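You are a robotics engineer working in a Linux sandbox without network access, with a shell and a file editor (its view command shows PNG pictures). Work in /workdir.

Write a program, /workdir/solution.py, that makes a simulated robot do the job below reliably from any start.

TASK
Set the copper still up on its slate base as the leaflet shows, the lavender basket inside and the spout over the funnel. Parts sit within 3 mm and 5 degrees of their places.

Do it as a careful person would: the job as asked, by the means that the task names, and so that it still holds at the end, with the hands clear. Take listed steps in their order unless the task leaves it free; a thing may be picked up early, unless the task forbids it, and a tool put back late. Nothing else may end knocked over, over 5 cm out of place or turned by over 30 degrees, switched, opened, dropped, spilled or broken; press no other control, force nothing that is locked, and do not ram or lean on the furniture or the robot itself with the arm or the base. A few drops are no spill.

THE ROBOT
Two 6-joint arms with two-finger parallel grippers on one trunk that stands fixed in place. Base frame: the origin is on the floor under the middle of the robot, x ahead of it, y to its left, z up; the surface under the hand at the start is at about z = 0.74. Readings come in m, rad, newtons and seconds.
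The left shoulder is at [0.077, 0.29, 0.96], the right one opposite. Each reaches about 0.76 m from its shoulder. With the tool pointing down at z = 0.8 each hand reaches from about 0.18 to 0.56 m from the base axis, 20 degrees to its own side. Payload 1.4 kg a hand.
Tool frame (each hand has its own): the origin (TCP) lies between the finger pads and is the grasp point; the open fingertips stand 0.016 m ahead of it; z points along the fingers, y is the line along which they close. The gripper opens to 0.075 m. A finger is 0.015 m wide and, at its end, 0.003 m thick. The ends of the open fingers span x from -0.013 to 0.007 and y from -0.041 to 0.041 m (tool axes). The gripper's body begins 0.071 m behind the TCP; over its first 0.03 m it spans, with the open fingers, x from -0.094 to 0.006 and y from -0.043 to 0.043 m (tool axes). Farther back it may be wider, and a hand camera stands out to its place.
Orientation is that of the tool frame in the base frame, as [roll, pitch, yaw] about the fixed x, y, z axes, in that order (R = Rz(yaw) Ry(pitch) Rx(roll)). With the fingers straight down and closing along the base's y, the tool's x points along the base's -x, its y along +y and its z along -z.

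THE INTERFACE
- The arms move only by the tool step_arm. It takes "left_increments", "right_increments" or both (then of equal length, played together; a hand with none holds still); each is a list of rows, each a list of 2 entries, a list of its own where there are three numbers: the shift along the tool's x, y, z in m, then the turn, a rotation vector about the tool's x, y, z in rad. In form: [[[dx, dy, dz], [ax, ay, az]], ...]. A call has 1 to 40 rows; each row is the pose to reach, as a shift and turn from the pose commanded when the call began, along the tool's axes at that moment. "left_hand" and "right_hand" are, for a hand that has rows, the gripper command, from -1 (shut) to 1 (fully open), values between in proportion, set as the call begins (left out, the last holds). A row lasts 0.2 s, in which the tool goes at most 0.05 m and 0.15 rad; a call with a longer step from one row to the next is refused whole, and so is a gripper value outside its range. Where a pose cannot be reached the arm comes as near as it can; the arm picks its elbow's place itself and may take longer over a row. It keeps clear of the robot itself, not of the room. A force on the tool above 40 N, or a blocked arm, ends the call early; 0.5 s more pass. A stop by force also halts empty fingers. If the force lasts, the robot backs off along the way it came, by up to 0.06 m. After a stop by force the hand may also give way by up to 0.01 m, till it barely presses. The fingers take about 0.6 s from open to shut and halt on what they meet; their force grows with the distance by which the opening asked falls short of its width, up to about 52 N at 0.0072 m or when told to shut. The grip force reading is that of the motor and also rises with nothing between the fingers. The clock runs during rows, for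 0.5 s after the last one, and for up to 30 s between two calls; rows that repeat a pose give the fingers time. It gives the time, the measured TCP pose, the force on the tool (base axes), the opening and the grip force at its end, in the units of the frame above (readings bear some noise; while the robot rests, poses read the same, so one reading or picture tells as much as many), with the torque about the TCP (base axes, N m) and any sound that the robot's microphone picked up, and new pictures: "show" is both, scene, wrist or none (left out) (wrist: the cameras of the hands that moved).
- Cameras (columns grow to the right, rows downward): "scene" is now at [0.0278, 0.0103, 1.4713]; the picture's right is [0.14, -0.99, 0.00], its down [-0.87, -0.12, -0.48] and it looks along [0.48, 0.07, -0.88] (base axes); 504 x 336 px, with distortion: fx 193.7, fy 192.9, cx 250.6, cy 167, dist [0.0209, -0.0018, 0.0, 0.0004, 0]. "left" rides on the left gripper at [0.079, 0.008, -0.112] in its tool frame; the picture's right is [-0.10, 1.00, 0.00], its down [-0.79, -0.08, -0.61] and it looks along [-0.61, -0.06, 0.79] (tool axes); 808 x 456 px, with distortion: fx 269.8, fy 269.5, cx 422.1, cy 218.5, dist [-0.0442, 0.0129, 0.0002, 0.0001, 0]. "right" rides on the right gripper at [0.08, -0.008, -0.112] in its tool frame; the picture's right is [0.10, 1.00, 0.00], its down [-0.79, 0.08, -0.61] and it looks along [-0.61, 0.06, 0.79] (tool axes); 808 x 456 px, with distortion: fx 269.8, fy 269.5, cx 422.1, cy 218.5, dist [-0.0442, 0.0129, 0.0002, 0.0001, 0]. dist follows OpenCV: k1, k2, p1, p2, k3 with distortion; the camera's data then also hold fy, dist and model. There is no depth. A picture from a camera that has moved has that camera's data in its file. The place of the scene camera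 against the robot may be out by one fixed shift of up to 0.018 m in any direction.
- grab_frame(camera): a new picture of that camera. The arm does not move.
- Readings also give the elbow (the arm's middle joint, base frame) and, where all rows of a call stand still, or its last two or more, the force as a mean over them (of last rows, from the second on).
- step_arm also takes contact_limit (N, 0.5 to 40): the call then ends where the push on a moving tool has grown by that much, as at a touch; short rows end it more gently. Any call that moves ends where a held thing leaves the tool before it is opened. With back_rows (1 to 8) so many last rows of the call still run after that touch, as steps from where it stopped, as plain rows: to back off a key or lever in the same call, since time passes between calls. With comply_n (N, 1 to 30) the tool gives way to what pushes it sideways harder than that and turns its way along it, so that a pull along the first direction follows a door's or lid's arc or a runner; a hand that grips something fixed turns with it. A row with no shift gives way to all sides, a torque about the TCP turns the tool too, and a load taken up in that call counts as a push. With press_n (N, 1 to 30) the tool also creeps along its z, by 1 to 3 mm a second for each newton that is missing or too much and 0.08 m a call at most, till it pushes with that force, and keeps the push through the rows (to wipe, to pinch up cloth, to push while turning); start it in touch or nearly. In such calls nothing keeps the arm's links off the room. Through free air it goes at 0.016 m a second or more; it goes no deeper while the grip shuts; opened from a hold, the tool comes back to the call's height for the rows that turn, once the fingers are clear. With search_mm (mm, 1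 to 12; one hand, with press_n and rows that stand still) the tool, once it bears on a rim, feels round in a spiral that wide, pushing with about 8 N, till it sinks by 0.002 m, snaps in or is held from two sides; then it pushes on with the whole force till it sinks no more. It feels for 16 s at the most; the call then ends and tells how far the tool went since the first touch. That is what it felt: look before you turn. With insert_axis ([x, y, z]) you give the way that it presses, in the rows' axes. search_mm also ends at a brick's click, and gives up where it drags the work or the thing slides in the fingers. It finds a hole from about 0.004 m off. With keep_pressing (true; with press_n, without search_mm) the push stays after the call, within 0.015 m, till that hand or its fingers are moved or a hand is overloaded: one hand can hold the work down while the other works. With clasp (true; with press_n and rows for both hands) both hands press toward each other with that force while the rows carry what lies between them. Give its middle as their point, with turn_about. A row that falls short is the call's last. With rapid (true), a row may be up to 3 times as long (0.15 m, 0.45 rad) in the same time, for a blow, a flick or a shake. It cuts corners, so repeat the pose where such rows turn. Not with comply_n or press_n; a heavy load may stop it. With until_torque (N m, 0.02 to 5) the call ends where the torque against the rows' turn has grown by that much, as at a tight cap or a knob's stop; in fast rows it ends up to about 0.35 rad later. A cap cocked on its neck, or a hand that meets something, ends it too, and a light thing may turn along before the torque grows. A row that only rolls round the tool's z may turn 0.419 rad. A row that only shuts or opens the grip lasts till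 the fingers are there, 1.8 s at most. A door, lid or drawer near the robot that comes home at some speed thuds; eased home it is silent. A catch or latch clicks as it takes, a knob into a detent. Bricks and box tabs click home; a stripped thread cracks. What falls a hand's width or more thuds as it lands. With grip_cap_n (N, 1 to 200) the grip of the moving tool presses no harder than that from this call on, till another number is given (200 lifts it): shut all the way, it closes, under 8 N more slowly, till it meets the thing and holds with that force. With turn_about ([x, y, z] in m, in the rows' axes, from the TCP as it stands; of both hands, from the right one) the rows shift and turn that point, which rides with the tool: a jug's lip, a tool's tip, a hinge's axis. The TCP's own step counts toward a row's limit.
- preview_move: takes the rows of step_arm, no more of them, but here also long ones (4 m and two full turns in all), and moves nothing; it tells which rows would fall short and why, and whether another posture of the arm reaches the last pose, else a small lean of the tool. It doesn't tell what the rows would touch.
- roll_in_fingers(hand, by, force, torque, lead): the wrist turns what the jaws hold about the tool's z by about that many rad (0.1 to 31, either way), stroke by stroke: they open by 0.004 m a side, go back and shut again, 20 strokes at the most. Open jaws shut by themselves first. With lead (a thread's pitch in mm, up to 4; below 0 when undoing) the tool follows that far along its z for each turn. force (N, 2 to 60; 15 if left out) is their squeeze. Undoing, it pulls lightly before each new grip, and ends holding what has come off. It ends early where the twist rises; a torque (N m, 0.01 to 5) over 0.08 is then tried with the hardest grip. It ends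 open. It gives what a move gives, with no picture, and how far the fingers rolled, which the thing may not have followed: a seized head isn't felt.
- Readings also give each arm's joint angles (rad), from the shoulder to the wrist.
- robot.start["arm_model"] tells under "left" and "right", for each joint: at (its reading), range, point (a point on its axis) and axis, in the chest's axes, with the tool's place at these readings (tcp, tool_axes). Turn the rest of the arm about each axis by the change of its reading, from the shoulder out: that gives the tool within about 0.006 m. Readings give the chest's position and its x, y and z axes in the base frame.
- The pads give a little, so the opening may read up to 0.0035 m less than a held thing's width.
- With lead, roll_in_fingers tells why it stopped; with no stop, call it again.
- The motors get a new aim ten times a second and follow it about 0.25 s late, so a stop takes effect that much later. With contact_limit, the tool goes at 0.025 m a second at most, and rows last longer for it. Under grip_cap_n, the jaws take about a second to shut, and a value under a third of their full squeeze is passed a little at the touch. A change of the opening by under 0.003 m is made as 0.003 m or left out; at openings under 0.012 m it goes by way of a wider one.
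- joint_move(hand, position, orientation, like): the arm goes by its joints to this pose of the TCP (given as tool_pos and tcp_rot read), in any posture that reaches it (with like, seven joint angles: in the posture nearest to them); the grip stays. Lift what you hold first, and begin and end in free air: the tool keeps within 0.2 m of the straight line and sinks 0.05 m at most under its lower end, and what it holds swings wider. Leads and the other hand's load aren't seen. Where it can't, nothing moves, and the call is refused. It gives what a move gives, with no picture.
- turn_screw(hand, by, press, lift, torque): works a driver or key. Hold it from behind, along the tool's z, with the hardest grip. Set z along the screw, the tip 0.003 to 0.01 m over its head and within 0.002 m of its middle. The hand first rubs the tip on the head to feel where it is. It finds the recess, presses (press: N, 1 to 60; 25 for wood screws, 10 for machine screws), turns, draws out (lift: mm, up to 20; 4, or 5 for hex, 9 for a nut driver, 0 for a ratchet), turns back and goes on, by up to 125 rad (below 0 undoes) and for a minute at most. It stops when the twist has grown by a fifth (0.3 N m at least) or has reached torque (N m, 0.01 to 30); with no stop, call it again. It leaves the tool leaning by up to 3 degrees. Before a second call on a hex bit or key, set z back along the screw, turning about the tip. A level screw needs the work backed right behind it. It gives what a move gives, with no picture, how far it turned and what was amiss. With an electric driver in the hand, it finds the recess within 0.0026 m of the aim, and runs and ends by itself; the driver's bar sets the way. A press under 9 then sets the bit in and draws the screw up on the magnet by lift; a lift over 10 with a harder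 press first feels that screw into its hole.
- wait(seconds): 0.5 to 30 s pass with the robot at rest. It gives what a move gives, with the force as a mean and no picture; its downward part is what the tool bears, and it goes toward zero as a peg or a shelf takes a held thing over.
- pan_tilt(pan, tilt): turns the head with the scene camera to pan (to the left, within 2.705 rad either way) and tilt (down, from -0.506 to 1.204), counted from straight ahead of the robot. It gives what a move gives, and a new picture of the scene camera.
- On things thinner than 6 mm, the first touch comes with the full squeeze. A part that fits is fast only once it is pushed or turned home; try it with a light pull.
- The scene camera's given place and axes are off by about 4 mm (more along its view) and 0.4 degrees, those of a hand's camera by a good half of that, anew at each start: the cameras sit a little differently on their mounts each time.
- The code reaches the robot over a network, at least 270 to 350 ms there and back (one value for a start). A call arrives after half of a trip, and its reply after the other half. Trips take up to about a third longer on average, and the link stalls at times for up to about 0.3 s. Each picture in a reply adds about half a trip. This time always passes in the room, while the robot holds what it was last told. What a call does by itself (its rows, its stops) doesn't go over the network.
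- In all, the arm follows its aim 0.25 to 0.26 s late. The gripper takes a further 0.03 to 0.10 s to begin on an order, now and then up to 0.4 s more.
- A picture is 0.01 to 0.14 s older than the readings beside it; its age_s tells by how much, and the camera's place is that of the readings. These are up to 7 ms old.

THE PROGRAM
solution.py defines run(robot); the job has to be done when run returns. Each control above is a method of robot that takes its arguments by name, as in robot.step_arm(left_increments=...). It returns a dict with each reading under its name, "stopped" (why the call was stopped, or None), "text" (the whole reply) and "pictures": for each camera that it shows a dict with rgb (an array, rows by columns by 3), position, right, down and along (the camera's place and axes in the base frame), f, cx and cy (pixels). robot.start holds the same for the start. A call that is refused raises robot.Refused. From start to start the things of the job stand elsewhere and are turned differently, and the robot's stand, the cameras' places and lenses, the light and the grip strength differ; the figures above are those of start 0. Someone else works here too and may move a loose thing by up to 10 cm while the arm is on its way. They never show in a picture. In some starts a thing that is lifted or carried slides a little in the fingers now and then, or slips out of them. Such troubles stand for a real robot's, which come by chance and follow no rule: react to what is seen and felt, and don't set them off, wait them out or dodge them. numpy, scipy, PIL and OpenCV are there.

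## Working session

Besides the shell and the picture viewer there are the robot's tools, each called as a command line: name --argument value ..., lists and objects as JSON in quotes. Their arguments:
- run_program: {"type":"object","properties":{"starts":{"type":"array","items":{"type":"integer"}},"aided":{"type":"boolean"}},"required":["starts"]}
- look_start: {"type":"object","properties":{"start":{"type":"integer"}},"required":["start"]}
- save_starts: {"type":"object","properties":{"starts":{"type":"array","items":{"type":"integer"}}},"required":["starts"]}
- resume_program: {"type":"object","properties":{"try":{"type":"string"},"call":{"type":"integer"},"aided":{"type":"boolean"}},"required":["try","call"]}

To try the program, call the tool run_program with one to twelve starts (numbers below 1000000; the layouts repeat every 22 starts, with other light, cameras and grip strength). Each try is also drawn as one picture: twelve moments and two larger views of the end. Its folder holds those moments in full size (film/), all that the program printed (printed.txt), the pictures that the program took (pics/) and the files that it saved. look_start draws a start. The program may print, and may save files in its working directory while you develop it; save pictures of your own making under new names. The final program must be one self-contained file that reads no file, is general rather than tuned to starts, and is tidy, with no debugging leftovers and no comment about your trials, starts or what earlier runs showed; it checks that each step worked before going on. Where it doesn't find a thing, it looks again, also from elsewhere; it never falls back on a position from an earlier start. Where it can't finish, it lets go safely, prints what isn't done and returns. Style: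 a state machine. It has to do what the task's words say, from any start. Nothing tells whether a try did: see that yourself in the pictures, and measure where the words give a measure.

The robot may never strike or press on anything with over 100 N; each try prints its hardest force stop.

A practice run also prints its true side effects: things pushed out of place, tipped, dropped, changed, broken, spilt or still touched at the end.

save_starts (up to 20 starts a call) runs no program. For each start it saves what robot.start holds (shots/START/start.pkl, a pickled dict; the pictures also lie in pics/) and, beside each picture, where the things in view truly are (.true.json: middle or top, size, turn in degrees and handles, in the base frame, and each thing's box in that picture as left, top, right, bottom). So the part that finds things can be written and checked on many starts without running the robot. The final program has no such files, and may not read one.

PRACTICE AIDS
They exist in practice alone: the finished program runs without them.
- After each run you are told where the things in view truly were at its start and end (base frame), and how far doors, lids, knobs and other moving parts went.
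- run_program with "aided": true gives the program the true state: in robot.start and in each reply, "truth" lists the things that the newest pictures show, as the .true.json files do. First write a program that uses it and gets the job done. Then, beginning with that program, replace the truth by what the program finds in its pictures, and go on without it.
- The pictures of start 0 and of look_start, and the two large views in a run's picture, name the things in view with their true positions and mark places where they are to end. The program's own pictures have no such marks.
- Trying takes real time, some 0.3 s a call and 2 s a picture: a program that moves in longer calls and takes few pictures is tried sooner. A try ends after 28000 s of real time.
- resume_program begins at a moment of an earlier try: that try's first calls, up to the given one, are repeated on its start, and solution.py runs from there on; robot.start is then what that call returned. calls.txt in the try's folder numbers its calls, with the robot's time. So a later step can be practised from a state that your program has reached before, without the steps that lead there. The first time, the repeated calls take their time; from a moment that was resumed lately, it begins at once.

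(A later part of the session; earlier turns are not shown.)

```bash
cd /workdir && cat src/40_vision.py dev/shapes0.py
```

```text
# ---------------------------------------------------------------- pictures and the fit of outlines

def camera_pose(picture):
    u, _, v = np.linalg.svd(np.column_stack([picture["right"], picture["down"], picture["along"]]))
    return pose(u @ v, picture["position"])


def tool_pose(reply, hand):
    R = Rotation.from_euler("xyz", reply[hand + "_tcp_rot"]).as_matrix()
    return pose(R, reply[hand + "_tool_pos"])


def sample(image, uv, method=cv2.INTER_LINEAR):
    """The image's values at pixel places (..., 2)."""
    flat = np.asarray(uv, np.float32).reshape(-1, 2)
    padded = np.vstack([flat, np.zeros((-len(flat) % 1024 + 1024, 2), np.float32)]).reshape(-1, 1024, 2)
    values = cv2.remap(image, padded, None, method, borderMode=cv2.BORDER_REPLICATE)
    return values.reshape((-1,) + image.shape[2:])[:len(flat)].reshape(uv.shape[:-1] + image.shape[2:])


class View:
    """One picture of a hand camera, with the arm's state when it was taken."""

    def __init__(self, calibration, picture, gap):
        self.calibration, self.hand, self.gap = calibration, calibration.hand, gap
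        self.rgb = picture["rgb"]
        self.focal = np.array([picture["f"], picture.get("fy", picture["f"])])
        self.middle = np.array([picture["cx"], picture["cy"]])
        self.distortion = picture.get("dist", np.zeros(5))
        self.q = solve_joints(self.hand, camera_pose(picture) @ inverse(calibration.given_mount))[0]
        self.play = np.zeros(6)
        r, g, b = self.rgb.astype(np.float32).transpose(2, 0, 1)
        self.planes = np.dstack([(r + g + b) / 3, 1.2 * (r - g), 1.2 * (g - b)])
        self.update()
        self.clear = self.clear_of_gripper()

    def update(self):
        self.frames = link_frames(self.hand, self.calibration.true_joints(self.q) + self.play)
        self.tool = self.frames[-1]
        self.camera = self.tool @ self.calibration.mount()
        self.eye = self.camera[:3, 3]

    def project(self, points):
        """Pixel places of points of the room, and whether they fall into the picture."""
        local = (points - self.eye) @ self.camera[:3, :3]
        xy = np.clip(local[..., :2] / np.maximum(local[..., 2:], 1e-3), -2.2, 2.2)
        k1, k2, p1, p2, k3 = self.distortion
        x, y = xy[..., 0], xy[..., 1]
        r2 = x * x + y * y
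        radial = 1 + r2 * (k1 + r2 * (k2 + r2 * k3))
        u = (x * radial + 2 * p1 * x * y + p2 * (r2 + 2 * x * x)) * self.focal[0] + self.middle[0]
        v = (y * radial + p1 * (r2 + 2 * y * y) + 2 * p2 * x * y) * self.focal[1] + self.middle[1]
        rows, columns = self.rgb.shape[:2]
        inside = (local[..., 2] > 0.02) & (u > 3) & (u < columns - 4) & (v > 3) & (v < rows - 4)
        return np.stack([u, v], -1), inside

    def clear_of_gripper(self):
        """A mask of the pixels that the hand's own body and fingers leave free."""
        mask = np.ones(self.rgb.shape[:2], np.uint8)
        for mesh, M in [(PALM, np.eye(4))] + [(FINGER, M) for M in finger_poses(self.gap)]:
            for quad in self.project(apply(self.tool @ M, mesh.quads))[0]:
                cv2.fillConvexPoly(mask, quad.round().astype(np.int32), 0)
        return cv2.erode(mask, np.ones((7, 7), np.uint8))

    def sees(self, points):
        uv, inside = self.project(points)
        return uv, inside & (sample(self.clear, uv, cv2.INTER_NEAREST) > 0)

    def edges_across(self, uv, normal, reach):
        """The strongest edges on short lines across an outline: their offsets (px) and contrasts."""
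        steps = np.arange(-reach - 1, reach + 1.25, 0.5)
        tangent = normal[:, ::-1] * (1, -1)
        lines = uv[:, None] + steps[:, None] * normal[:, None]
        profile = sum(sample(self.planes, lines + k * tangent[:, None], cv2.INTER_CUBIC) for k in (-1, 0, 1)) / 3
        slope = np.linalg.norm(profile[:, 3:] - profile[:, :-3], axis=2)
        a, b, c = slope[:, :-2], slope[:, 1:-1], slope[:, 2:]
        peak = (b > a) & (b >= c)
        offset = steps[1:-4] + 0.75 + peak * 0.25 * (a - c) / np.minimum(a - 2 * b + c, -1e-6)
        contrast = peak * b / ((profile[:, 4:-1, 0] + profile[:, 1:-4, 0]) / 2 + 30)
        best = np.argsort(-contrast, axis=1)[:, :4]
        return np.take_along_axis(offset, best, 1), np.take_along_axis(contrast, best, 1)


class Outline:
    """What a view should show of a mesh at a pose."""

    def __init__(self, view, mesh, M, others=(), spacing=3.0, masked=True):
        points, normal, rim, face = mesh.outline(apply(inverse(M), view.eye), spacing / view.focal[0])
        points, normal = apply(M, points), normal @ M[:3, :3].T
        self.whole = len(points)
        uv, seen = view.sees(points) if masked else view.project(points)
        for other, at in others:
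            back = inverse(at)
            ahead = points[seen] + 2 * MM * unit(view.eye - points[seen])
            seen[seen] = other.cast(apply(back, view.eye), apply(back, ahead))[0] > 1
        self.points, self.uv, self.rim, self.stuff = points[seen], uv[seen], rim[seen], mesh.stuff[face[seen]]
        normal = normal[seen]
        along = unit(np.cross(self.points - view.eye, normal))
        self.normal = unit(view.project(self.points + 1e-4 * along)[0] - self.uv)[:, ::-1] * (1, -1)
        gain = ((view.project(self.points + 1e-4 * normal)[0] - self.uv) * self.normal).sum(1) / 1e-4
        self.normal *= np.sign(gain)[:, None]
        pull = normal * np.abs(gain)[:, None]
        self.wrench = np.hstack([pull, np.cross(self.points, pull)])

    def __len__(self):
        return len(self.uv)

    def match(self, view, reach):
        """For each point, the offset of the likeliest edge and a weight for it."""
        offset, contrast = view.edges_across(self.uv, self.normal, reach)
        merit = np.clip(contrast - 0.04, 0, 0.25) ** 1.5 * np.exp(-0.5 * (2.5 * offset / reach) ** 2)
        best = merit.argmax(1)[:, None]
        offset, merit = np.take_along_axis(offset, best, 1)[:, 0], np.take_along_axis(merit, best, 1)[:, 0]
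        return offset, merit / (merit + 0.008) / (1 + (3 * offset / reach) ** 2) * np.where(self.rim, 1, 0.6)


def twists_about(point, R=np.eye(3)):
    """Columns: shifts along, and turns about, the axes R set at a point."""
    return np.block([[R, np.cross(point, R.T).T], [np.zeros((3, 3)), R]])


class Thing:
    """A thing's pose is in the room's frame, or in the tool frame of the hand that holds it."""

    def __init__(self, name, mesh, slot):
        self.name, self.mesh, self.slot = name, mesh, slice(slot, slot + 6)
        self.pose, self.holder = None, None

    def centre(self):
        return apply(self.pose, self.mesh.centre)


class World:
    """All that is estimated, with one covariance: both arms' calibrations and the things' poses."""

    EDGE_NOISE = 0.5
    FREE_POINTS = 30

    def __init__(self, mounts):
        size = len(Calibration.SPREAD)
        self.arms = {hand: Calibration(hand, mounts[hand]) for hand in HANDS}
        self.arm_slot = {hand: slice(k * size, (k + 1) * size) for k, hand in enumerate(HANDS)}
        self.things = {name: Thing(name, mesh, 2 * size + 6 * k) for k, (name, mesh) in enumerate(MESHES.items())}
        self.covariance = np.diag(np.r_[Calibration.SPREAD, Calibration.SPREAD, np.ones(6 * len(MESHES))] ** 2)
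        self.tools = {}

    def put(self, name, M, spread, holder=None):
        """Sets a thing's pose afresh. The spread is of shifts and turns about the mesh's origin."""
        thing = self.things[name]
        thing.pose, thing.holder = M.copy(), holder
        self.covariance[thing.slot, :] = self.covariance[:, thing.slot] = 0
        spread = np.asarray(spread)
        self.covariance[thing.slot, thing.slot] = np.diag(spread ** 2) if spread.ndim == 1 else spread

    def loosen(self, name, spread):
        slot = self.things[name].slot
        self.covariance[slot, slot] += np.diag(np.square(spread))

    def in_room(self, thing, view=None):
        if thing.holder is None:
            return thing.pose
        return (view.tool if view is not None and view.hand == thing.holder else self.tools[thing.holder]) @ thing.pose

    def outline(self, view, name, M=None, spacing=3.0):
        thing = self.things[name]
        others = [(t.mesh, self.in_room(t, view)) for t in self.things.values()
                  if t is not thing and t.pose is not None]
        return Outline(view, thing.mesh, self.in_room(thing, view) if M is None else M, others, spacing)

    def snapshot(self):
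        return ({hand: arm.values.copy() for hand, arm in self.arms.items()}, self.covariance.copy(),
                {name: (None if t.pose is None else t.pose.copy(), t.holder) for name, t in self.things.items()})

    def restore(self, snapshot, views=()):
        values, covariance, poses = snapshot
        self.covariance = covariance.copy()
        for hand in HANDS:
            self.arms[hand].values = values[hand].copy()
        for name, (M, holder) in poses.items():
            self.things[name].pose, self.things[name].holder = None if M is None else M.copy(), holder
        for view in views:
            view.play[:] = 0
            view.update()

    def motions(self, view, play_slot, size):
        """How the tool and the camera of a view move with each unknown."""
        slot, twists = self.arm_slot[view.hand].start, joint_twists(view.frames)
        tool = np.zeros((6, size))
        tool[:, slot:slot + 6] = tool[:, play_slot] = twists
        tool[:, slot + 6:slot + 10] = (twists * gravity_torques(view.frames))[:, 1:5]
        camera = tool.copy()
        camera[:, slot + 10:slot + 16] = twists_about(view.eye, view.tool[:3, :3])
        return tool, camera

    def fit(self, views, names, reaches=(4, 3, 2, 1.5), fingers=False, keep=True):
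        """Moves all estimates so that the named things' outlines lie on edges in the views."""
        count = len(self.covariance)
        size = count + 6 * len(views)
        prior = np.zeros((size, size))
        prior[:count, :count] = np.linalg.inv(self.covariance)
        prior[count:, count:] = np.diag(np.tile(Calibration.PLAY ** -2, len(views)))
        moved = np.r_[np.zeros(count), np.concatenate([view.play for view in views])]
        for reach in reaches:
            normal, pull = prior.copy(), -prior @ moved
            for k, view in enumerate(views):
                view.update()
                tool, camera = self.motions(view, slice(count + 6 * k, count + 6 * k + 6), size)
                seen = [self.relative_motion(view, name, tool, camera, reach) for name in names]
                if fingers:
                    seen += [(finger_outline(view, M), tool - camera) for M in finger_poses(view.gap)]
                for outline, motion in filter(None, seen):
                    if len(outline) < 8:
                        continue
                    offset, weight = outline.match(view, reach)
                    weight *= min(1, self.FREE_POINTS / (weight.sum() + 1e-9)) / max(self.EDGE_NOISE, reach / 6) ** 2
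                    weighted = outline.wrench.T * weight
                    normal += motion.T @ (weighted @ outline.wrench) @ motion
                    pull += motion.T @ (weighted @ offset)
            step = np.linalg.solve(normal, pull)
            moved += step
            self.advance(step, views)
        if keep:
            self.covariance = np.linalg.inv(normal)[:count, :count]

    def relative_motion(self, view, name, tool, camera, reach):
        """A thing's outline in a view, and how it moves against the camera with each unknown."""
        thing = self.things[name]
        if thing.pose is None or thing.holder not in (None, view.hand):
            return None
        M = self.in_room(thing, view)
        if not view.project(apply(M, thing.mesh.corners[::7]))[1].any():
            return None
        if thing.holder is None:
            motion = -camera
            motion[:, thing.slot] = twists_about(M[:3, 3])
        else:
            motion = tool - camera
            motion[:, thing.slot] = twists_about(M[:3, 3], view.tool[:3, :3])
        return self.outline(view, name, M, max(2.5, reach)), motion

    def advance(self, step, views):
        for hand in HANDS:
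            self.arms[hand].values += step[self.arm_slot[hand]]
        for thing in self.things.values():
            if thing.pose is not None:
                thing.pose = pose(turn(step[thing.slot][3:]) @ thing.pose[:3, :3], thing.pose[:3, 3] + step[thing.slot][:3])
        for view, change in zip(views, step[len(self.covariance):].reshape(-1, 6)):
            view.play += change
            view.update()

    def support(self, views, name, M=None):
        """The share of a thing's visible rim that lies on an edge, and how many rim points are visible."""
        good = total = 0
        for view in views:
            outline = self.outline(view, name, M)
            if len(outline):
                offset, contrast = view.edges_across(outline.uv, outline.normal, 2)
                good += (((np.abs(offset) < 1.0) & (contrast > 0.07)).any(1) & outline.rim).sum()
                total += outline.rim.sum()
        return good / max(total, 1), total


from mesh import *
def legs(p,n=4):
    return [box((p['l0'],-p['lw'],p['hb']-.5),(p['l1'],p['lw'],p['ht']+.5),'iron',T(rz(k*2*np.pi/n+p['la']*D))) for k in range(n)]
def stand(p,R,H):
    return [lathe([(p['bi'],0,'iron'),(p['bo'],0),(p['bo'],p['hb']),(p['bi'],p['hb']),(p['bi'],0)]),
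     lathe([(p['ti0'],p['ht'],'iron'),(R,p['ht']),(R,H),(p['ti'],H),(p['ti0'],p['hc']),(p['ti0'],p['ht'])])]+legs(p)
def ring(x,ri,ro,z0,z1): return lathe([(ri,z0,'brass'),(ro,z0),(ro,z1),(ri,z1),(ri,z0)],at=T(None,(x*MM,0,0)))
def bend(x0,z0,x1,z1,r,z2):
    d=np.array([x1-x0,z1-z0]); d/=np.linalg.norm(d); c=np.array([x1,z1]); a=c-d*r; b=c+(0,-r)
    return [(x0,z0)]+[tuple((1-t)**2*a+2*t*(1-t)*c+t*t*b) for t in (0,.25,.5,.75,1)]+[(x1,z2)]
SH={
'base':(dict(h=20,x1=-87,i1=26.5,o1=41,x2=53,i2=24,o2=31,x3=118,i3=23.5,o3=27.5,top=26,lx=157.5,ly=65),lambda p:[box((-p['lx'],-p['ly'],0),(p['lx'],p['ly'],p['h']),'slate')]+[ring(p['x%d'%k],p['i%d'%k],p['o%d'%k],p['h'],p['top']) for k in (1,2,3)]),
'burner':(dict(r0=22,z1=3,R=25,z2=20,r3=21,z3=27,z4=31,rn=6.5,z5=37,rw=3,H=44),lambda p:[lathe([(0,0,'brass'),(p['r0'],0),(p['R'],p['z1']),(p['R'],p['z2']),(p['r3'],p['z3']),(p['rn'],p['z4']),(p['rn'],p['z5']),(p['rw'],p['z5'],'white'),(p['rw'],p['H']),(0,p['H'])])]),
'wide':(dict(bi=43,bo=48,hb=10,ht=48,ti0=44,ti=48,hc=52,l0=44,l1=48,lw=8,la=45,R=51,H=60),lambda p:stand(p,p['R'],p['H'])),
'tall':(dict(bi=33,bo=37,hb=10,ht=78,ti0=34,ti=37.5,hc=82,l0=33,l1=37,lw=6.5,la=45,R=40.5,H=90),lambda p:stand(p,p['R'],p['H'])),
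'boiler':(dict(r0=38,r1=48,z1=10,r2=54,z2=21,R=56,z3=32,r4=54,z4=44,r5=46,z5=54,r6=34,z6=61,zl=62,rn=26.5,ri=24,H=77),lambda p:[lathe([(0,0,'copper'),(p['r0'],0),(p['r1'],p['z1']),(p['r2'],p['z2']),(p['R'],p['z3']),(p['r4'],p['z4']),(p['r5'],p['z5']),(p['r6'],p['z6']),(p['r6'],p['zl']),(p['rn'],p['zl']),(p['rn'],p['H']),(p['ri'],p['H']),(p['ri'],20),(0,20)])]),
'basket':(dict(r0=20,z1=4,R=23,zf=33,zt=35,rf=28,rl=23,zl=38,rs=3.5,zk=43,rk=7,zc=57,rc=5,H=59),lambda p:[lathe([(0,0,'steel'),(p['r0'],0),(p['R'],p['z1']),(p['R'],p['zf']),(p['rf'],p['zf']),(p['rf'],p['zt']),(p['rl'],p['zt'],'lavender'),(p['rs'],p['zl'],'brass'),(p['rs'],p['zk']),(p['rk'],p['zk']),(p['rk'],p['zc']),(p['rc'],p['H']),(0,p['H'])])]),
'dome':(dict(rb=33,zb=14,r1=39,z1=24,R=43.5,z2=36,r3=39,z3=47,r4=27,z4=57,rn=11.5,z5=66,ri=9,rh=6,zh=79,H=83),lambda p:[lathe([(0,30,'copper'),(29,30),(29,0),(p['rb'],0),(p['rb'],p['zb']),(p['r1'],p['z1']),(p['R'],p['z2']),(p['r3'],p['z3']),(p['r4'],p['z4']),(p['rn'],p['z5']),(p['rn'],p['H']),(p['ri'],p['H']),(p['rh'],p['zh']),(p['rh'],60),(0,60)])]),
'flask':(dict(R=22,za=7,zb=25,zs=30,rn=11,zn=43,ri=7.5,H=56),lambda p:[lathe([(0,0,'glass'),(p['R'],0),(p['R'],p['za'],'navy'),(p['R'],p['zb'],'glass'),(p['R'],p['zs']),(p['rn'],p['zn']),(p['rn'],p['H']),(p['ri'],p['H']),(p['ri'],40),(0,40)])]),
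'funnel':(dict(rs=5,zs=12,zc=26,R=20.5,zb=32,Rb=21,ri=19,rh=3.5,zh=13,H=34),lambda p:[lathe([(p['rh'],0,'white'),(p['rs'],0),(p['rs'],p['zs']),(p['R'],p['zc']),(p['R'],p['zb'],'navy'),(p['Rb'],p['H']),(p['ri'],p['H'],'white'),(p['ri'],p['zc']),(p['rh'],p['zh']),(p['rh'],0)])]),
'pot':(dict(r0=31,z0=8,R=41.5,Hp=70,ri=38.5,rt=11,ti=8.5,H=90,zs=22,xs=72,zs1=16,zs2=6,rs=3),lambda p:[lathe([(0,0,'copper'),(p['r0'],0),(p['r0'],p['z0']),(p['R'],p['z0']),(p['R'],p['Hp']),(p['ri'],p['Hp']),(p['ri'],15),(0,15)]),lathe([(0,50,'brass'),(p['rt'],50),(p['rt'],p['H']),(p['ti'],p['H']),(6,p['H']-4),(6,70),(0,70)]),tube(bend(40,p['zs'],p['xs'],p['zs1'],5,p['zs2']),p['rs'],'brass',12)]),
'pipe':(dict(rh=9.5,rc=10.5,hc=4,H=40,ri=6.5,zt=26,L=140,z1=4,rb=14,rt=6,ze=-25,re=10.5,he=4),lambda p:[lathe([(0,-13,'brass'),(3,-13),(5,-9),(5,0),(p['rc'],0),(p['rc'],p['hc']),(p['rh'],p['hc']),(p['rh'],p['H']),(p['ri'],p['H']),(4.5,p['H']-3),(4.5,20),(0,20)],32),tube(bend(7,p['zt'],p['L'],p['z1'],p['rb'],p['ze']+2),p['rt'],'copper'),lathe([(0,-13,'brass'),(3,-13),(5,-9),(5,0),(p['re'],0),(p['re'],p['he']),(0,p['he'])],32,T(None,(p['L']*MM,0,p['ze']*MM)))]),
'thermo':(dict(r0=1.5,z1=5,rs=4,zc=14,rc=9.5,zd=25,rg=6,zg=58,rt=3,H=62),lambda p:[lathe([(0,0,'steel'),(p['r0'],0),(p['rs'],p['z1']),(p['rs'],p['zc'],'cork'),(p['rc'],p['zc']),(p['rc'],p['zd']),(p['rg'],p['zd'],'white'),(p['rg'],p['zg']),(p['rt'],p['H']),(0,p['H'])],24)]),
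}
```

```bash
cd /workdir && cat dev/base.py dev/crops.py dev/shapefit.py solution.py
```

```text
import numpy as np, cv2, pickle, json, time
from scipy.spatial.transform import Rotation as Rot
np.set_printoptions(precision=4,suppress=True,linewidth=170)
SIDE={'left':-1,'right':1}
def rx(a): c,s=np.cos(a),np.sin(a); return np.array([[1,0,0],[0,c,-s],[0,s,c]])
def ry(a): c,s=np.cos(a),np.sin(a); return np.array([[c,0,s],[0,1,0],[-s,0,c]])
def rz(a): c,s=np.cos(a),np.sin(a); return np.array([[c,-s,0],[s,c,0],[0,0,1]])
def rv(v): return cv2.Rodrigues(np.asarray(v,float))[0]
def vr(R): return Rot.from_matrix(R).as_rotvec()
def T(R=None,p=(0,0,0)):
    M=np.eye(4); M[:3,3]=p
    if R is not None: M[:3,:3]=R
    return M
def inv(M): return T(M[:3,:3].T,-M[:3,:3].T@M[:3,3])
def app(M,P): return np.asarray(P)@M[:3,:3].T+M[:3,3]
DOWN=np.diag([-1.,1,-1]); D=np.pi/180
def orient(yaw=0,pitch=0,roll=0): return rz(yaw*D)@ry(-pitch*D)@DOWN@rz(roll*D)
LO=np.array([-2.58,-1.536,0.035,-1.536,-1.536,-2.059]); HI=np.array([2.58,2.059,3.054,1.536,1.536,2.059])
def joints(r,h):
    q=r[h+'_joint angles']; s=SIDE[h]
    return np.array([s*q[0],q[1],q[3],q[4],s*(q[5]-np.pi/2),s*q[6]])
def frames(q,h):
    F=[T(rz(q[0]),(0.06,-0.3*SIDE[h],0.96))]
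    F.append(F[-1]@T(ry(q[1]),(0.02,0,0)))
    F.append(F[-1]@T(ry(q[2]),(0,0,0.264)))
    F.append(F[-1]@T(ry(q[3]),(-0.06,0,0.245)))
    F.append(F[-1]@T(rx(q[4]),(0,0,0.074)))
    F.append(F[-1]@T(rz(q[5])))
    F.append(F[-1]@T(None,(0.044,0,0.1663)))
    return F
def fk(q,h): return frames(q,h)[-1]
L2=np.hypot(.06,.245); A2=np.arctan2(.06,.245)
def ik(M,h,margin=0.03):
    W=app(M,(-0.044,0,-0.1663))-(0.06,-0.3*SIDE[h],0.96)
    a=np.arctan2(W[1],W[0]); R=rz(-a)@M[:3,:3]
    b=np.arcsin(-R[1,2]); phi=np.arctan2(R[0,2],R[2,2])%(2*np.pi); c=np.arctan2(R[1,0],R[1,1])
    x=np.hypot(W[0],W[1])-0.02-0.074*np.sin(phi); z=W[2]-0.074*np.cos(phi)
    k=(x*x+z*z-.264**2-L2**2)/(2*.264*L2)
    if abs(k)>0.995: return None
    e=np.arccos(k); q2=np.arctan2(x,z)-np.arctan2(L2*np.sin(e),.264+L2*k); q3=e+A2
    q=np.array([a,q2,q3,phi-q2-q3,b,c])
    return q if (q>LO+margin).all() and (q<HI-margin).all() else None
def tool(r,h): return T(Rot.from_euler('xyz',r[h+'_tcp_rot']).as_matrix(),r[h+'_tool_pos'])
def campose(p):
    R=np.c_[p['right'],p['down'],p['along']]; U,_,V=np.linalg.svd(R); return T(U@V,p['position'])
def Kof(p): return np.array([[p['f'],0,p['cx']],[0,p['fy'],p['cy']],[0,0,1.]])
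def project(p,C,P):
    Q=app(inv(C),P); x=Q[...,0]/Q[...,2]; y=Q[...,1]/Q[...,2]; k1,k2,p1,p2,k3=p['dist']; r=x*x+y*y; g=1+r*(k1+r*(k2+r*k3))
    return np.stack([p['f']*(x*g+2*p1*x*y+p2*(r+2*x*x))+p['cx'],p['fy']*(y*g+p1*(r+2*y*y)+2*p2*x*y)+p['cy']],-1)
def rays(p,uv):
    u=cv2.undistortPointsIter(np.asarray(uv,float).reshape(-1,1,2),Kof(p),np.array(p['dist'],float),None,None,(3,30,1e-9)).reshape(-1,2)
    return np.c_[u,np.ones(len(u))]
class Mover:
    def __init__(s,robot):
        s.robot=robot; s.r=robot.start; s.cmd={h:tool(s.r,h) for h in SIDE}; s.log=[]
    def rows(s,h,poses,**kw):
        for i in range(0,len(poses),40):
            I=inv(s.cmd[h]); ch=poses[i:i+40]
            rows=[[(I@M)[:3,3].tolist(),vr((I@M)[:3,:3]).tolist()] for M in ch]
            s.r=s.robot.step_arm(**{h+'_increments':rows},**kw); s.cmd[h]=ch[-1]
            if s.r['stopped']:
                print('stopped',s.r['stopped']); s.cmd[h]=tool(s.r,h); break
        return s.r
    def jpath(s,h,M0,M1,v=0.04,w=0.12):
        q0=ik(M0,h,-1); q1=ik(M1,h,0)
        n=1
        while True:
            P=[fk(q0+(q1-q0)*i/n,h) for i in range(n+1)]
            if all(np.linalg.norm(a[:3,3]-b[:3,3])<v and np.linalg.norm(vr(a[:3,:3].T@b[:3,:3]))<w for a,b in zip(P,P[1:])): return P[1:]
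            n+=1
    def lpath(s,M0,M1,v=0.04,w=0.12):
        d=M1[:3,3]-M0[:3,3]; a=vr(M0[:3,:3].T@M1[:3,:3]); n=int(max(np.linalg.norm(d)/v,np.linalg.norm(a)/w))+1
        return [T(M0[:3,:3]@rv(a*i/n),M0[:3,3]+d*i/n) for i in range(1,n+1)]
    def go(s,h,*Ms,hold=2,**kw):
        P=[]; c=s.cmd[h]
        for M in Ms: P+=s.jpath(h,c,M); c=M
        return s.rows(h,P+[c]*hold,**kw)
    def line(s,h,M,v=0.02,hold=1,**kw): return s.rows(h,s.lpath(s.cmd[h],M,v)+[M]*hold,**kw)
    def err(s,h):
        M=tool(s.r,h); c=s.cmd[h]; return np.r_[(M[:3,3]-c[:3,3])*1000,vr(M[:3,:3]@c[:3,:3].T)/D]
    def snap(s,cam,tag=''):
        g=s.robot.grab_frame(camera=cam); r=dict(s.r); r.update({k:v for k,v in g.items() if k!='text'}); r['tag']=tag; r['cmd']=dict(s.cmd); s.log.append(r); return r
    def save(s): pickle.dump(s.log,open('log.pkl','wb'))
from armfit import *
OBJ={'burner':(0.226,0.191,0.762),'wide':(0.323,0.45,0.77),'boiler':(0.485,0.519,0.778),'basket':(0.46,0.325,0.769),'dome':(0.339,0.32,0.781),'funnel':(0.235,0.109,0.757),'ring':(0.369,0.17,0.76),'flask':(0.374,-0.258,0.768),'tall':(0.211,-0.245,0.785),'pot':(0.486,-0.233,0.785),'pipehead':(0.505,-0.122,0.8),'pipeend':(0.37,-0.122,0.78),'thermo':(0.307,-0.191,0.749),'rings':(0.369,0.0,0.76)}
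def virt(v,tgt,half=0.06,n=400):
    C=v['C']; z=np.array(tgt)-C[:3,3]; d=np.linalg.norm(z); z/=d; x=np.cross(z,(0,0,1.)); x/=np.linalg.norm(x); y=np.cross(z,x)
    f=n/2/half*d; vp=dict(f=f,fy=f,cx=n/2-.5,cy=n/2-.5,dist=np.zeros(5)); VC=T(np.c_[x,y,z],C[:3,3])
    u,w=np.meshgrid(np.arange(n),np.arange(n)); P=app(VC,np.stack([(u-vp['cx'])/f,(w-vp['cy'])/f,np.ones_like(u,float)],-1))
    uv=project(v['p'],C,P).astype(np.float32)
    im=cv2.remap(v['p']['rgb'],uv[...,0],uv[...,1],cv2.INTER_CUBIC)
    return im,vp,VC
if __name__=='__main__':
    V5=pickle.load(open('runs/005_start3/sfm.pkl','rb'))[0]; x,r=fit(V5)
    X={h:np.mean([inv(v['M'])@v['C0'] for v in V5 if v['h']==h],0) for h in SIDE}
    V=load('runs/006_start3')
    for v in V+V5:
        h=v['h']; k=list(SIDE).index(h); y=x[7+k*24:7+k*24+24]
        q=ik(v['C0']@inv(X[h]),h,-1); q=q+y[:6]+y[6:12]*grav(q,h); v['Mt']=fk(q,h); v['Cs']=v.get('C')
        v['C']=fk(q,h)@T(None,y[12:15])@X[h]@T(rv(y[15:18]))
        if v['tag']=='grip':
            y=x[7:31]; q=ik(tool(v['r'],'left'),'left',-1); v['other']=fk(q+y[:6]+y[6:12]*grav(q,'left'),'left')
    pickle.dump((V,V5),open('tmp/V3.pkl','wb'))
from crops import *
from shapes0 import *
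import os
def contour(v,mesh,M,step=2.5):
    eye=app(inv(M),v['C'][:3,3]); o=mesh.outline(eye,step/270); P=app(M,o['P']); n=o['n']@M[:3,:3].T
    uv=project(v['p'],v['C'],P); d=(project(v['p'],v['C'],P+n*1e-4)-uv)
    ray=P-v['C'][:3,3]; tg=np.cross(ray,n); tg/=np.linalg.norm(tg,axis=1,keepdims=True); t=project(v['p'],v['C'],P+tg*1e-4)-uv; nr=t[:,::-1]*(1,-1); nr/=np.linalg.norm(nr,axis=1,keepdims=True); sc=(nr*d).sum(1)/1e-4; nr*=np.sign(sc)[:,None]
    Q=app(inv(v['C']),P); ok=(uv[:,0]>4)&(uv[:,0]<803)&(uv[:,1]>4)&(uv[:,1]<451)&(Q[:,2]>.05)&(np.abs(Q[:,:2]).max(1)<2*Q[:,2])
    ok[ok]=GM[v['h']][uv[ok,1].astype(int),uv[ok,0].astype(int)]>0
    o.update(W=P,g=n*np.abs(sc)[:,None],uv=uv,nr=nr); return {k:a[ok] for k,a in o.items()}
GM={h:gmask(h) for h in SIDE}
def draw(v,mesh,M,tgt,half,n=400,gam=.75):
    im,vp,VC=virt(v,tgt,half,n); im=np.ascontiguousarray(((im/255.)**gam*255).astype(np.uint8))
    o=mesh.outline(app(inv(M),v['C'][:3,3]),1.5/270); uv=project(vp,VC,app(M,o['P']))
    for (a,b),s in zip(uv,o['sil']): cv2.circle(im,(int(a*16),int(b*16)),14,(0,255,0) if s else (0,160,255),-1,cv2.LINE_AA,4)
    return im
def shapefit(name,items,p,fixed=(),reach=(5,4,3,3,2,2,2,1.5,1.5),ps=3,camsig=(.0007,.002),pose_sig=None):
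    """items: list of (pose M (modified in place), pose sigma(6), views)"""
    p=dict(p); keys=[k for k in p if k not in fixed]; p0=dict(p); fn=SH[name][1]
    views=[(i,v) for i,(M,sg,vs) in enumerate(items) for v in vs]; nk=len(keys); n=nk+6*len(items)+6*len(views); x=np.zeros(n)
    sig=np.r_[[ps]*nk,np.concatenate([it[1] for it in items]),np.tile(np.repeat(camsig,3),len(views))]
    views=[(i,dict(v,C=v['C'].copy(),img=planes(v['p']['rgb']))) for i,v in views]
    for R in reach:
        mesh=Mesh(*fn(p)); dE=np.array([(Mesh(*fn({**p,k:p[k]+.01})).edges-mesh.edges)/.01 for k in keys]).reshape(nk,len(mesh.edges),2,3)
        H=np.diag(sig**-2.); g=x/sig**2; res=[]
        for k,(i,v) in enumerate(views):
            M=items[i][0]; o=contour(v,mesh,M)
            if len(o['uv'])<10: continue
            off,st=edges(v['img'],o['uv'],o['nr'],R); w=np.minimum(np.maximum(st-.04,0),.25)**1.5*np.exp(-.5*(off/(R/2.5))**2); j=w.argmax(1); ii=np.arange(len(j)); d=off[ii,j]; w=w[ii,j]; w=w/(w+.01)/(1+(d/(R/3))**2)
            dP=dE[:,o['e'],0]*(1-o['t'][:,None])+dE[:,o['e'],1]*o['t'][:,None]; J=np.zeros((len(d),nk+12))
            J[:,:nk]=((dP@M[:3,:3].T)*o['g']).sum(2).T
            J[:,nk:nk+6]=np.c_[o['g'],np.cross(o['W']-M[:3,3],o['g'])]; J[:,nk+6:]=-np.c_[o['g'],np.cross(o['W']-v['C'][:3,3],o['g'])]
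            idx=np.r_[np.arange(nk),nk+6*i+np.arange(6),nk+6*len(items)+6*k+np.arange(6)]
            H[np.ix_(idx,idx)]+=J.T@(J*w[:,None])/.5**2; g[idx]-=J.T@(w*d)/.5**2; res.append(d[w>.3])
        dx=-np.linalg.solve(H,g); x+=dx
        for k,u in zip(keys,dx): p[k]+=u
        for M,u in zip([it[0] for it in items]+[v['C'] for _,v in views],dx[nk:].reshape(-1,6)): M[:3,3]+=u[:3]; M[:3,:3]=rv(u[3:])@M[:3,:3]
    sd=np.sqrt(np.diag(np.linalg.inv(H)))
    print(name,'rms %.2f'%np.concatenate(res).std(),len(views),'views',' '.join('%s=%.1f%s'%(k,p[k],'' if s<.3 else '(%.1f)'%s) for k,s in zip(keys,sd)))
    return p,views
def upright(x,y,yaw,z=0.74): return T(rz(yaw*D),(x,y,z))
POSE3={'base':upright(.369,.082,-90),'burner':upright(.226,.191,0),'wide':upright(.323,.45,80),'boiler':upright(.485,.519,0),'basket':upright(.46,.325,0),'dome':upright(.339,.32,0),'flask':upright(.374,-.258,0),'funnel':upright(.235,.109,0),'tall':upright(.211,-.245,-75),'pot':upright(.486,-.233,-148)@T(None,(-.017,0,0)),'pipe':upright(.505,-.122,180,.785),'thermo':T(rz(-81*D)@rx(96*D),(.307,-.191,.749))@T(None,(0,0,-.031))}
import sys,os; sys.path.insert(0,'/workdir/dev')
from base import *
OBJ={'left':{'burner':(0.226,0.191,0.762),'wide':(0.323,0.45,0.77),'boiler':(0.485,0.519,0.778),'basket':(0.46,0.325,0.769),'dome':(0.339,0.32,0.781),'funnel':(0.235,0.109,0.757),'ring':(0.369,0.17,0.76)},
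'right':{'flask':(0.374,-0.258,0.768),'tall':(0.211,-0.245,0.785),'pot':(0.486,-0.233,0.785),'pipehead':(0.505,-0.122,0.8),'pipeend':(0.37,-0.122,0.78),'thermo':(0.307,-0.191,0.749),'rings':(0.369,0.0,0.76)}}
HULL=np.array([(x,y,z) for x,y,z in [(0,.045,.016),(0,-.045,.016),(.105,.03,-.11),(.105,-.03,-.11),(.10,.03,-.14),(.1,-.03,-.14),(-.094,.075,-.071),(-.094,-.075,-.071),(0,.075,-.071),(0,-.075,-.071),(-.09,0,-.2),(0,0,-.2)]])
def safe(M,h):
    P=app(M,HULL); q=ik(M,h,-1)
    if q is None: return False
    F=frames(q,h)
    return P[:,2].min()>0.85 and P[:,0].max()<0.57 and P[:,0].min()>0.1 and P[:,1].min()>-0.42 and P[:,1].max()<0.62 and F[3][1,3]>-0.40
def run(robot):
    m=Mover(robot); rng=np.random.default_rng(1)
    park={'left':T(orient(30),(0.22,0.42,1.02)),'right':T(orient(0),(0.2,-0.32,1.02))}
    for h in SIDE: m.go(h,park[h]); print(m.err(h))
    g=robot.grab_frame(camera='left'); print(g['text'],list(g))
    for h in SIDE:
        cam=inv(tool(robot.start,h))@campose(robot.start['pictures'][h])
        for name,tgt in OBJ[h].items():
            cands=[]
            for _ in range(6000):
                R=orient(rng.uniform(-180,180),rng.uniform(-60,70),rng.uniform(-120,120))
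                d=rng.uniform(0.15,0.25)
                C=R@cam[:3,:3]; ray=C@np.array([rng.uniform(-.3,.3),rng.uniform(-0.5,-.35),1]); ray/=np.linalg.norm(ray)
                M=T(C,np.array(tgt)-ray*d)@inv(cam); q=ik(M,h,0.1)
                if q is None or not safe(M,h): continue
                cands.append((ray,d,M))
            got=[]
            for k in range(4):
                if not cands: break
                def sc(c):
                    s=-c[1]*4+(-c[0][2] if k==0 else c[0][2]*0.8)
                    if got: s+=0.7*min(min(np.linalg.norm(c[0]-g[0]) for g in got),0.8)
                    return s
                c=max(cands,key=sc); got.append(c)
                M=c[2]; P=m.jpath(h,m.cmd[h],M)
                if all(safe(a,h) for a in P): m.go(h,M)
                else:
                    via=T(orient(),(0.3,-0.28*SIDE[h],1.02)); m.go(h,via,M)
                m.snap(h,name); print(name,c[0],c[1],m.err(h))
        m.go(h,park[h])
    # the left gripper as the right camera sees it
    for R in (rx(-75*D)@DOWN.T@rz(0),):
        pass
    best=None
    cam=inv(tool(robot.start,'right'))@campose(robot.start['pictures']['right'])
    for _ in range(20000):
        R=orient(rng.uniform(30,130),rng.uniform(50,100),rng.uniform(-180,180)); C=R@cam[:3,:3]; ray=C@np.array([0,-0.4,1]); ray/=np.linalg.norm(ray)
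        M=T(C,np.array((0.33,0.13,1.03))-ray*0.29)@inv(cam)
        if ik(M,'right',0.1) is None or not safe(M,'right'): continue
        s=ray[1]
        if best is None or s>best[0]: best=(s,M)
    m.go('left',T(orient(0),(0.3,0.13,0.96))); m.go('right',best[1])
    q=ik(m.cmd['left'],'left')
    for a,op in ((0,1),(-.8,1),(-1.4,1),(-2,1),(0.7,1),(1.3,1),(2,1),(1.3,-1),(0,-1),(-1.4,-1)):
        q[5]=a; m.go('left',fk(q,'left'),left_hand=op,hold=4); m.snap('right','grip'); m.snap('left','own')
    for op in (-.6,-.2,.2,.6):
        m.go('left',fk(q,'left'),left_hand=op,hold=4); m.snap('left','own')
    m.save()
```

```bash
cd /workdir && cat dev/fingerfit.py dev/armfit.py; cat shots/3/pics/000_scene.true.json | head -c 3000; ls runs/006_start3; nproc; free -g
```

```text
from shapefit import *
ZS=[16,8,0,-10,-20,-30,-40,-50,-60]
P0=np.array([[6.6,0,7,2.1,-4.5,2.1,-4.5],[7,0,7.8,2.8,-10,3.5,-11],[7.3,0,8.5,4.2,-17,5,-18],[7.5,0,9.5,6,-25,7,-25],[7.8,0.3,10.5,8.4,-33,10.6,-32],[8,0.6,11.5,12,-42,15,-40],[8.2,1,12.5,16,-55,19,-50],[8.5,1,13,19,-72,24,-68],[9,1,13,20,-88,26,-88]],float)
def fmesh(p,s):
    P=p[:-1].reshape(-1,7); zs=[p[-1]]+ZS[1:]
    rings=np.array([[(a[0],a[1],z),(a[2],a[3],z),(a[4],a[5],z),(a[6],0,z)] for a,z in zip(P,zs)])[::-1]*MM
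    if s<0: rings=(rings*(1,-1,1))[:,::-1]
    G=np.concatenate([np.tile(rings[0].mean(0),(1,4,1)),rings,np.tile(rings[-1].mean(0),(1,4,1))])
    return Mesh((G,['iron']*(len(G)-1)))
for h in SIDE: GM[h][:]=255
V,V5=pickle.load(open('tmp/V3.pkl','rb'))
groups=[]
MOUNT={}
for h in SIDE:
    S=[pickle.load(open(f'shots/{s}/start.pkl','rb')) for s in range(40)]
    X=np.mean([inv(tool(s,h))@campose(s['pictures'][h]) for s in S],0); U,_,W=np.linalg.svd(X[:3,:3]); X[:3,:3]=U@W; MOUNT[h]=X
    for s in S: groups.append([X.copy(),(.0016,.0035),[(dict(p=s['pictures'][h],h=h),s[h+'_finger_gap'])]])
groups.append([MOUNT['left'].copy(),(.0016,.0035),[(v,v['r']['left_finger_gap']) for v in V if v['tag']=='own'][5:]])
for v in V:
    if v['tag']=='grip': groups.append([inv(v['other'])@v['C'],(.001,.003),[(v,v['r']['left_finger_gap'])]])
p=np.r_[P0.ravel(),16.]; nk=len(p); n=nk+6*len(groups); x=np.zeros(n)
sig=np.r_[np.tile([2,.5,2,2,2,2,2],len(ZS)),.7,np.concatenate([np.repeat(g[1],3) for g in groups])]
for R in (8,8,6,6,5,4,3,3,2,2,2,1.5):
    ms={s:fmesh(p,s) for s in (1,-1)}; dE={s:np.array([(fmesh(p+.01*e,s).edges-ms[s].edges)/.01 for e in np.eye(nk)]) for s in ms}
    H=np.diag(sig**-2.); g=x/sig**2; res=[]
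    for k,(C,_,vs) in enumerate(groups):
        for v,gap in vs:
            img=planes(v['p']['rgb']); v=dict(v,C=C)
            for s in ms:
                M=T(None,(0,s*gap/2,0)); o=contour(v,ms[s],M); ok=(o['P'][:,2]>-.044)&(o['sil'])
                ok&=ms[-s].cast(C[:3,3]+(0,s*gap/2,0),o['W']+(0,s*gap/2,0)+o['g']/np.linalg.norm(o['g'],axis=1,keepdims=True)*.001)[0]==np.inf
                o={a:b[ok] for a,b in o.items()}
                if len(o['uv'])<5: continue
                off,st=edges(img,o['uv'],o['nr'],R); w=np.minimum(np.maximum(st-.04,0),.4)**1.5*np.exp(-.5*(off/(R/2.5))**2); j=w.argmax(1); ii=np.arange(len(j)); d=off[ii,j]; w=w[ii,j]; w=w/(w+.02)/(1+(d/(R/3))**2)*(.1 if k<80 else 1)
                dP=dE[s][:,o['e'],0]*(1-o['t'][:,None])+dE[s][:,o['e'],1]*o['t'][:,None]
                J=np.c_[(dP*o['g']).sum(2).T,-o['g'],-np.cross(o['W']-C[:3,3],o['g'])]; idx=np.r_[np.arange(nk),nk+6*k+np.arange(6)]
                H[np.ix_(idx,idx)]+=J.T@(J*w[:,None])/.25; g[idx]-=J.T@(w*d)/.25; res.append(d)
    for c in range(7):
        for i in range(1,len(ZS)-1):
            idx=np.array([i-1,i,i+1])*7+c; a=np.array([1,-2,1.]); H[np.ix_(idx,idx)]+=np.outer(a,a)/.3**2; g[idx]+=a*(a@x[idx])/.3**2
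    for c in range(6):
        idx=nk+6*np.arange(80)+c; w=1/(.00005 if c<3 else .0001)**2/80**2; H[np.ix_(idx,idx)]+=w; g[idx]+=w*x[idx].sum()
    dx=-np.linalg.solve(H,g); x+=dx; p+=dx[:nk]
    for (C,_,_),u in zip(groups,dx[nk:].reshape(-1,6)): C[:3,3]+=u[:3]; C[:3,:3]=rv(u[3:])@C[:3,:3]
print(np.c_[ZS,p[:-1].reshape(-1,7)].round(1),p[-1],np.median(np.abs(np.concatenate(res))))
e=x[nk:].reshape(-1,6)*np.r_[[1000]*3,[1/D]*3]; print(e[:40].mean(0),e[:40].std(0),e[40:80].mean(0),e[40:80].std(0),e[3],e[43],e[80],sep='\n')
ims=[]
for k,j in ((3,0),(47,0),(80,6),(80,2),(82,0),(86,0)):
    v,gap=groups[k][2][j]; v=dict(v,C=groups[k][0]); y0=150 if k<81 else 0; im=cv2.resize(((v['p']['rgb'][y0:y0+190,290:550]/255.)**.6*255).astype(np.uint8),None,fx=2,fy=2,interpolation=cv2.INTER_CUBIC)
    for s in ms:
        o=contour(v,ms[s],T(None,(0,s*gap/2,0)))
        for (a,b),c in zip((o['uv']-(290,y0)+.5)*2-.5,o['sil']): cv2.circle(im,(int(a*16),int(b*16)),12,(0,255,0) if c else (0,160,255),-1,cv2.LINE_AA,4)
    ims.append(im)
cv2.imwrite('tmp/a.png',np.vstack([np.hstack(ims[:3]),np.hstack(ims[3:])])[...,::-1])
print(MOUNT)
from sfm import *
from scipy.optimize import least_squares
AX=[2,1,1,1,0,2]
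MASS=[(1,1.2,(0,0,.13)),(2,0.9,(-.05,0,.12)),(3,0.45,(0,0,.06)),(4,0.35,(0,0,.0)),(5,0.7,(0.005,0,.07))]
def grav(q,h):
    F=frames(q,h); t=np.zeros(6)
    for k,m,c in MASS:
        P=app(F[k],c)
        for j in range(k+1): t[j]+=F[j][:3,AX[j]]@np.cross(P-F[j][:3,3],(0,0,-9.81*m))
    return t
def fit(V,use_g=True,verbose=True,extra=False):
    hs=[h for h in SIDE if any(v['h']==h for v in V)]
    for v in V:
        v['qi']=ik(v['M'],v['h'],-1); v['qi']=v['q'] if v['qi'] is None else v['qi']; v['g']=grav(v['q'],v['h'])
    X={h:np.mean([inv(v['M'])@v['C0'] for v in V if v['h']==h],0) for h in hs}
    def model(x,v):
        k=hs.index(v['h']); y=x[7+k*24:7+k*24+24]
        q=v['qi']+y[:6]+y[6:12]*v['g']*use_g
        B=T(None,(0.06,-0.3*SIDE[v['h']],0.96))
        return B@T(rv(y[21:24]*extra),y[18:21]*extra)@inv(B)@fk(q,v['h'])@T(None,y[12:15])@X[v['h']]@T(rv(y[15:18]))
    def res(x,prior=True):
        o=[]; G=T(rv(x[:3]),x[3:6])
        for v in V:
            C=v['C'].copy(); C[:3,3]=(C[:3,3]-(.35,0,.9))*(1+x[6]); C=G@C; C[:3,3]+=(.35,0,.9); m=model(x,v)
            o.append(np.r_[(m[:3,3]-C[:3,3])/.0005,vr(m[:3,:3]@C[:3,:3].T)/.002])
        o=np.array(o)
        if not prior: return o
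        return np.r_[o.ravel(),x[7:]/np.tile(np.r_[[.05]*6,[.02]*6,[.002]*3,[.005]*3,[.003]*3,[.01]*3],len(hs))]
    s=least_squares(res,np.zeros(7+24*len(hs)),loss='soft_l1'); x=s.x
    r=res(x,False)*np.r_[[.5]*3,[.002/D]*3]
    if verbose:
        print('gauge',x[:3]/D,x[3:6]*1000,x[6])
        for k,h in enumerate(hs):
            y=x[7+k*24:]; print(h,'off',(y[:6]/D).round(2),'comp deg/Nm',(y[6:12]/D).round(2),'cam',(y[12:15]*1000).round(1),(y[15:18]/D).round(2),'base',(y[18:21]*1000).round(1),(y[21:24]/D).round(2))
        print('rms',r.std(0),'med',np.median(np.abs(r),0))
    return x,r
if __name__=='__main__':
    import sys
    V=pickle.load(open(sys.argv[1]+'/sfm.pkl','rb'))[0]
    for h in SIDE:
        A=np.array([np.r_[(inv(v['M'])@v['C0'])[:3,3]*1000,vr((inv(v['M'])@v['C0'])[:3,:3])/D] for v in V if v['h']==h]); print(A.mean(0),A.std(0))
    fit(V,False); fit(V,True,extra=True); x,r=fit(V)
    for v,a in zip(V,r): print(v['h'],a.round(2),'tool',(v['M'][:3,:3].T@a[3:]).round(2),v['g'].round(2),((v['qi']-v['q'])*1000).round(1))
{"time_s": 0.0, "things": [{"name": "slate still base", "centre": [0.369, 0.082, 0.753], "size": [0.315, 0.13, 0.026], "yaw": -90.0, "tilt": 0, "foot_top_z": [0.74, 0.766], "box": [192, 136, 289, 183]}, {"name": "spirit burner", "centre": [0.226, 0.191, 0.762], "size": [0.05, 0.05, 0.044], "yaw": -162.0, "tilt": 0, "foot_top_z": [0.74, 0.784], "box": [193, 185, 210, 202]}, {"name": "wide iron stand", "centre": [0.323, 0.45, 0.77], "size": [0.102, 0.102, 0.06], "yaw": 80.0, "tilt": 0, "foot_top_z": [0.74, 0.8], "box": [109, 137, 149, 172]}, {"name": "copper boiler", "centre": [0.485, 0.519, 0.778], "size": [0.112, 0.112, 0.077], "yaw": 14.0, "tilt": 0, "foot_top_z": [0.74, 0.817], "box": [110, 97, 144, 128]}, {"name": "lavender basket",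 "centre": [0.46, 0.325, 0.769], "size": [0.056, 0.056, 0.059], "yaw": 145.0, "tilt": 0, "foot_top_z": [0.74, 0.799], "box": [175, 117, 187, 134]}, {"name": "onion dome", "centre": [0.339, 0.32, 0.781], "size": [0.087, 0.087, 0.083], "yaw": 103.0, "tilt": 0, "foot_top_z": [0.74, 0.823], "box": [157, 143, 182, 168]}, {"name": "small glass flask", "centre": [0.374, -0.258, 0.768], "size": [0.044, 0.044, 0.056], "yaw": -1.0, "tilt": 0, "foot_top_z": [0.74, 0.796], "box": [334, 161, 351, 177]}, {"name": "enamel funnel", "centre": [0.235, 0.109, 0.757], "size": [0.042, 0.042, 0.034], "yaw": 126.0, "tilt": 0, "foot_top_z": [0.74, 0.774], "box": [220, 186, 233, 199]}, {"name": "tall iron stand", "centre": [0.211, -0.245, 0.785], "size": [0.081, 0.081, 0.09], "yaw": -75.0, "tilt": 0, "foot_top_z": [0.74, 0.83], "box": [324, 198, 364, 227]}, {"name": "cooling pot", "centre": [0.486, -0.233, 0.785], "size": [0.117, 0.083, 0.09], "yaw": -148.0, "tilt": 0, "foot_top_z": [0.74, 0.83], "box": [335, 118, 350, 154]}, {"name": "swan neck pipe", "centre": [0.435, -0.122, 0.786], "size": [0.161, 0.021, 0.078], "yaw": 180.0, "tilt": 0, "foot_top_z": [0.747, 0.825], "box": [299, 151, 306, 169]}, {"name": "thermometer", "centre": [0.307, -0.191, 0.749], "size": [0.019, 0.019, 0.062], "yaw": -81.0, "tilt": 96, "foot_top_z": [0.734, 0.763], "box": [320, 182, 324, 195]}, {"name": "drilled oak block", "centre": [0.368, -0.122, 0.762], "size": [0.325, 0.048, 0.045], "yaw": -180.0, "tilt": 0, "foot_top_z": [0.74, 0.785], "box": [290, 150, 309, 216]}, {"name": "leaflet", "centre": [0.673, 0.108, 0.873], "size": [0.42, 0.193, 0.265], "yaw": -89.0, "tilt": 0, "foot_top_z": [0.74, 1.005], "box": [180, 10, 318, 113]}]}calls.txt
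film
film.png
log.pkl
pics
printed.txt
solution.py
2
               total        used        free      shared  buff/cache   available
Mem:               3           0           3           0           0           3
Swap:              0           0           0
```

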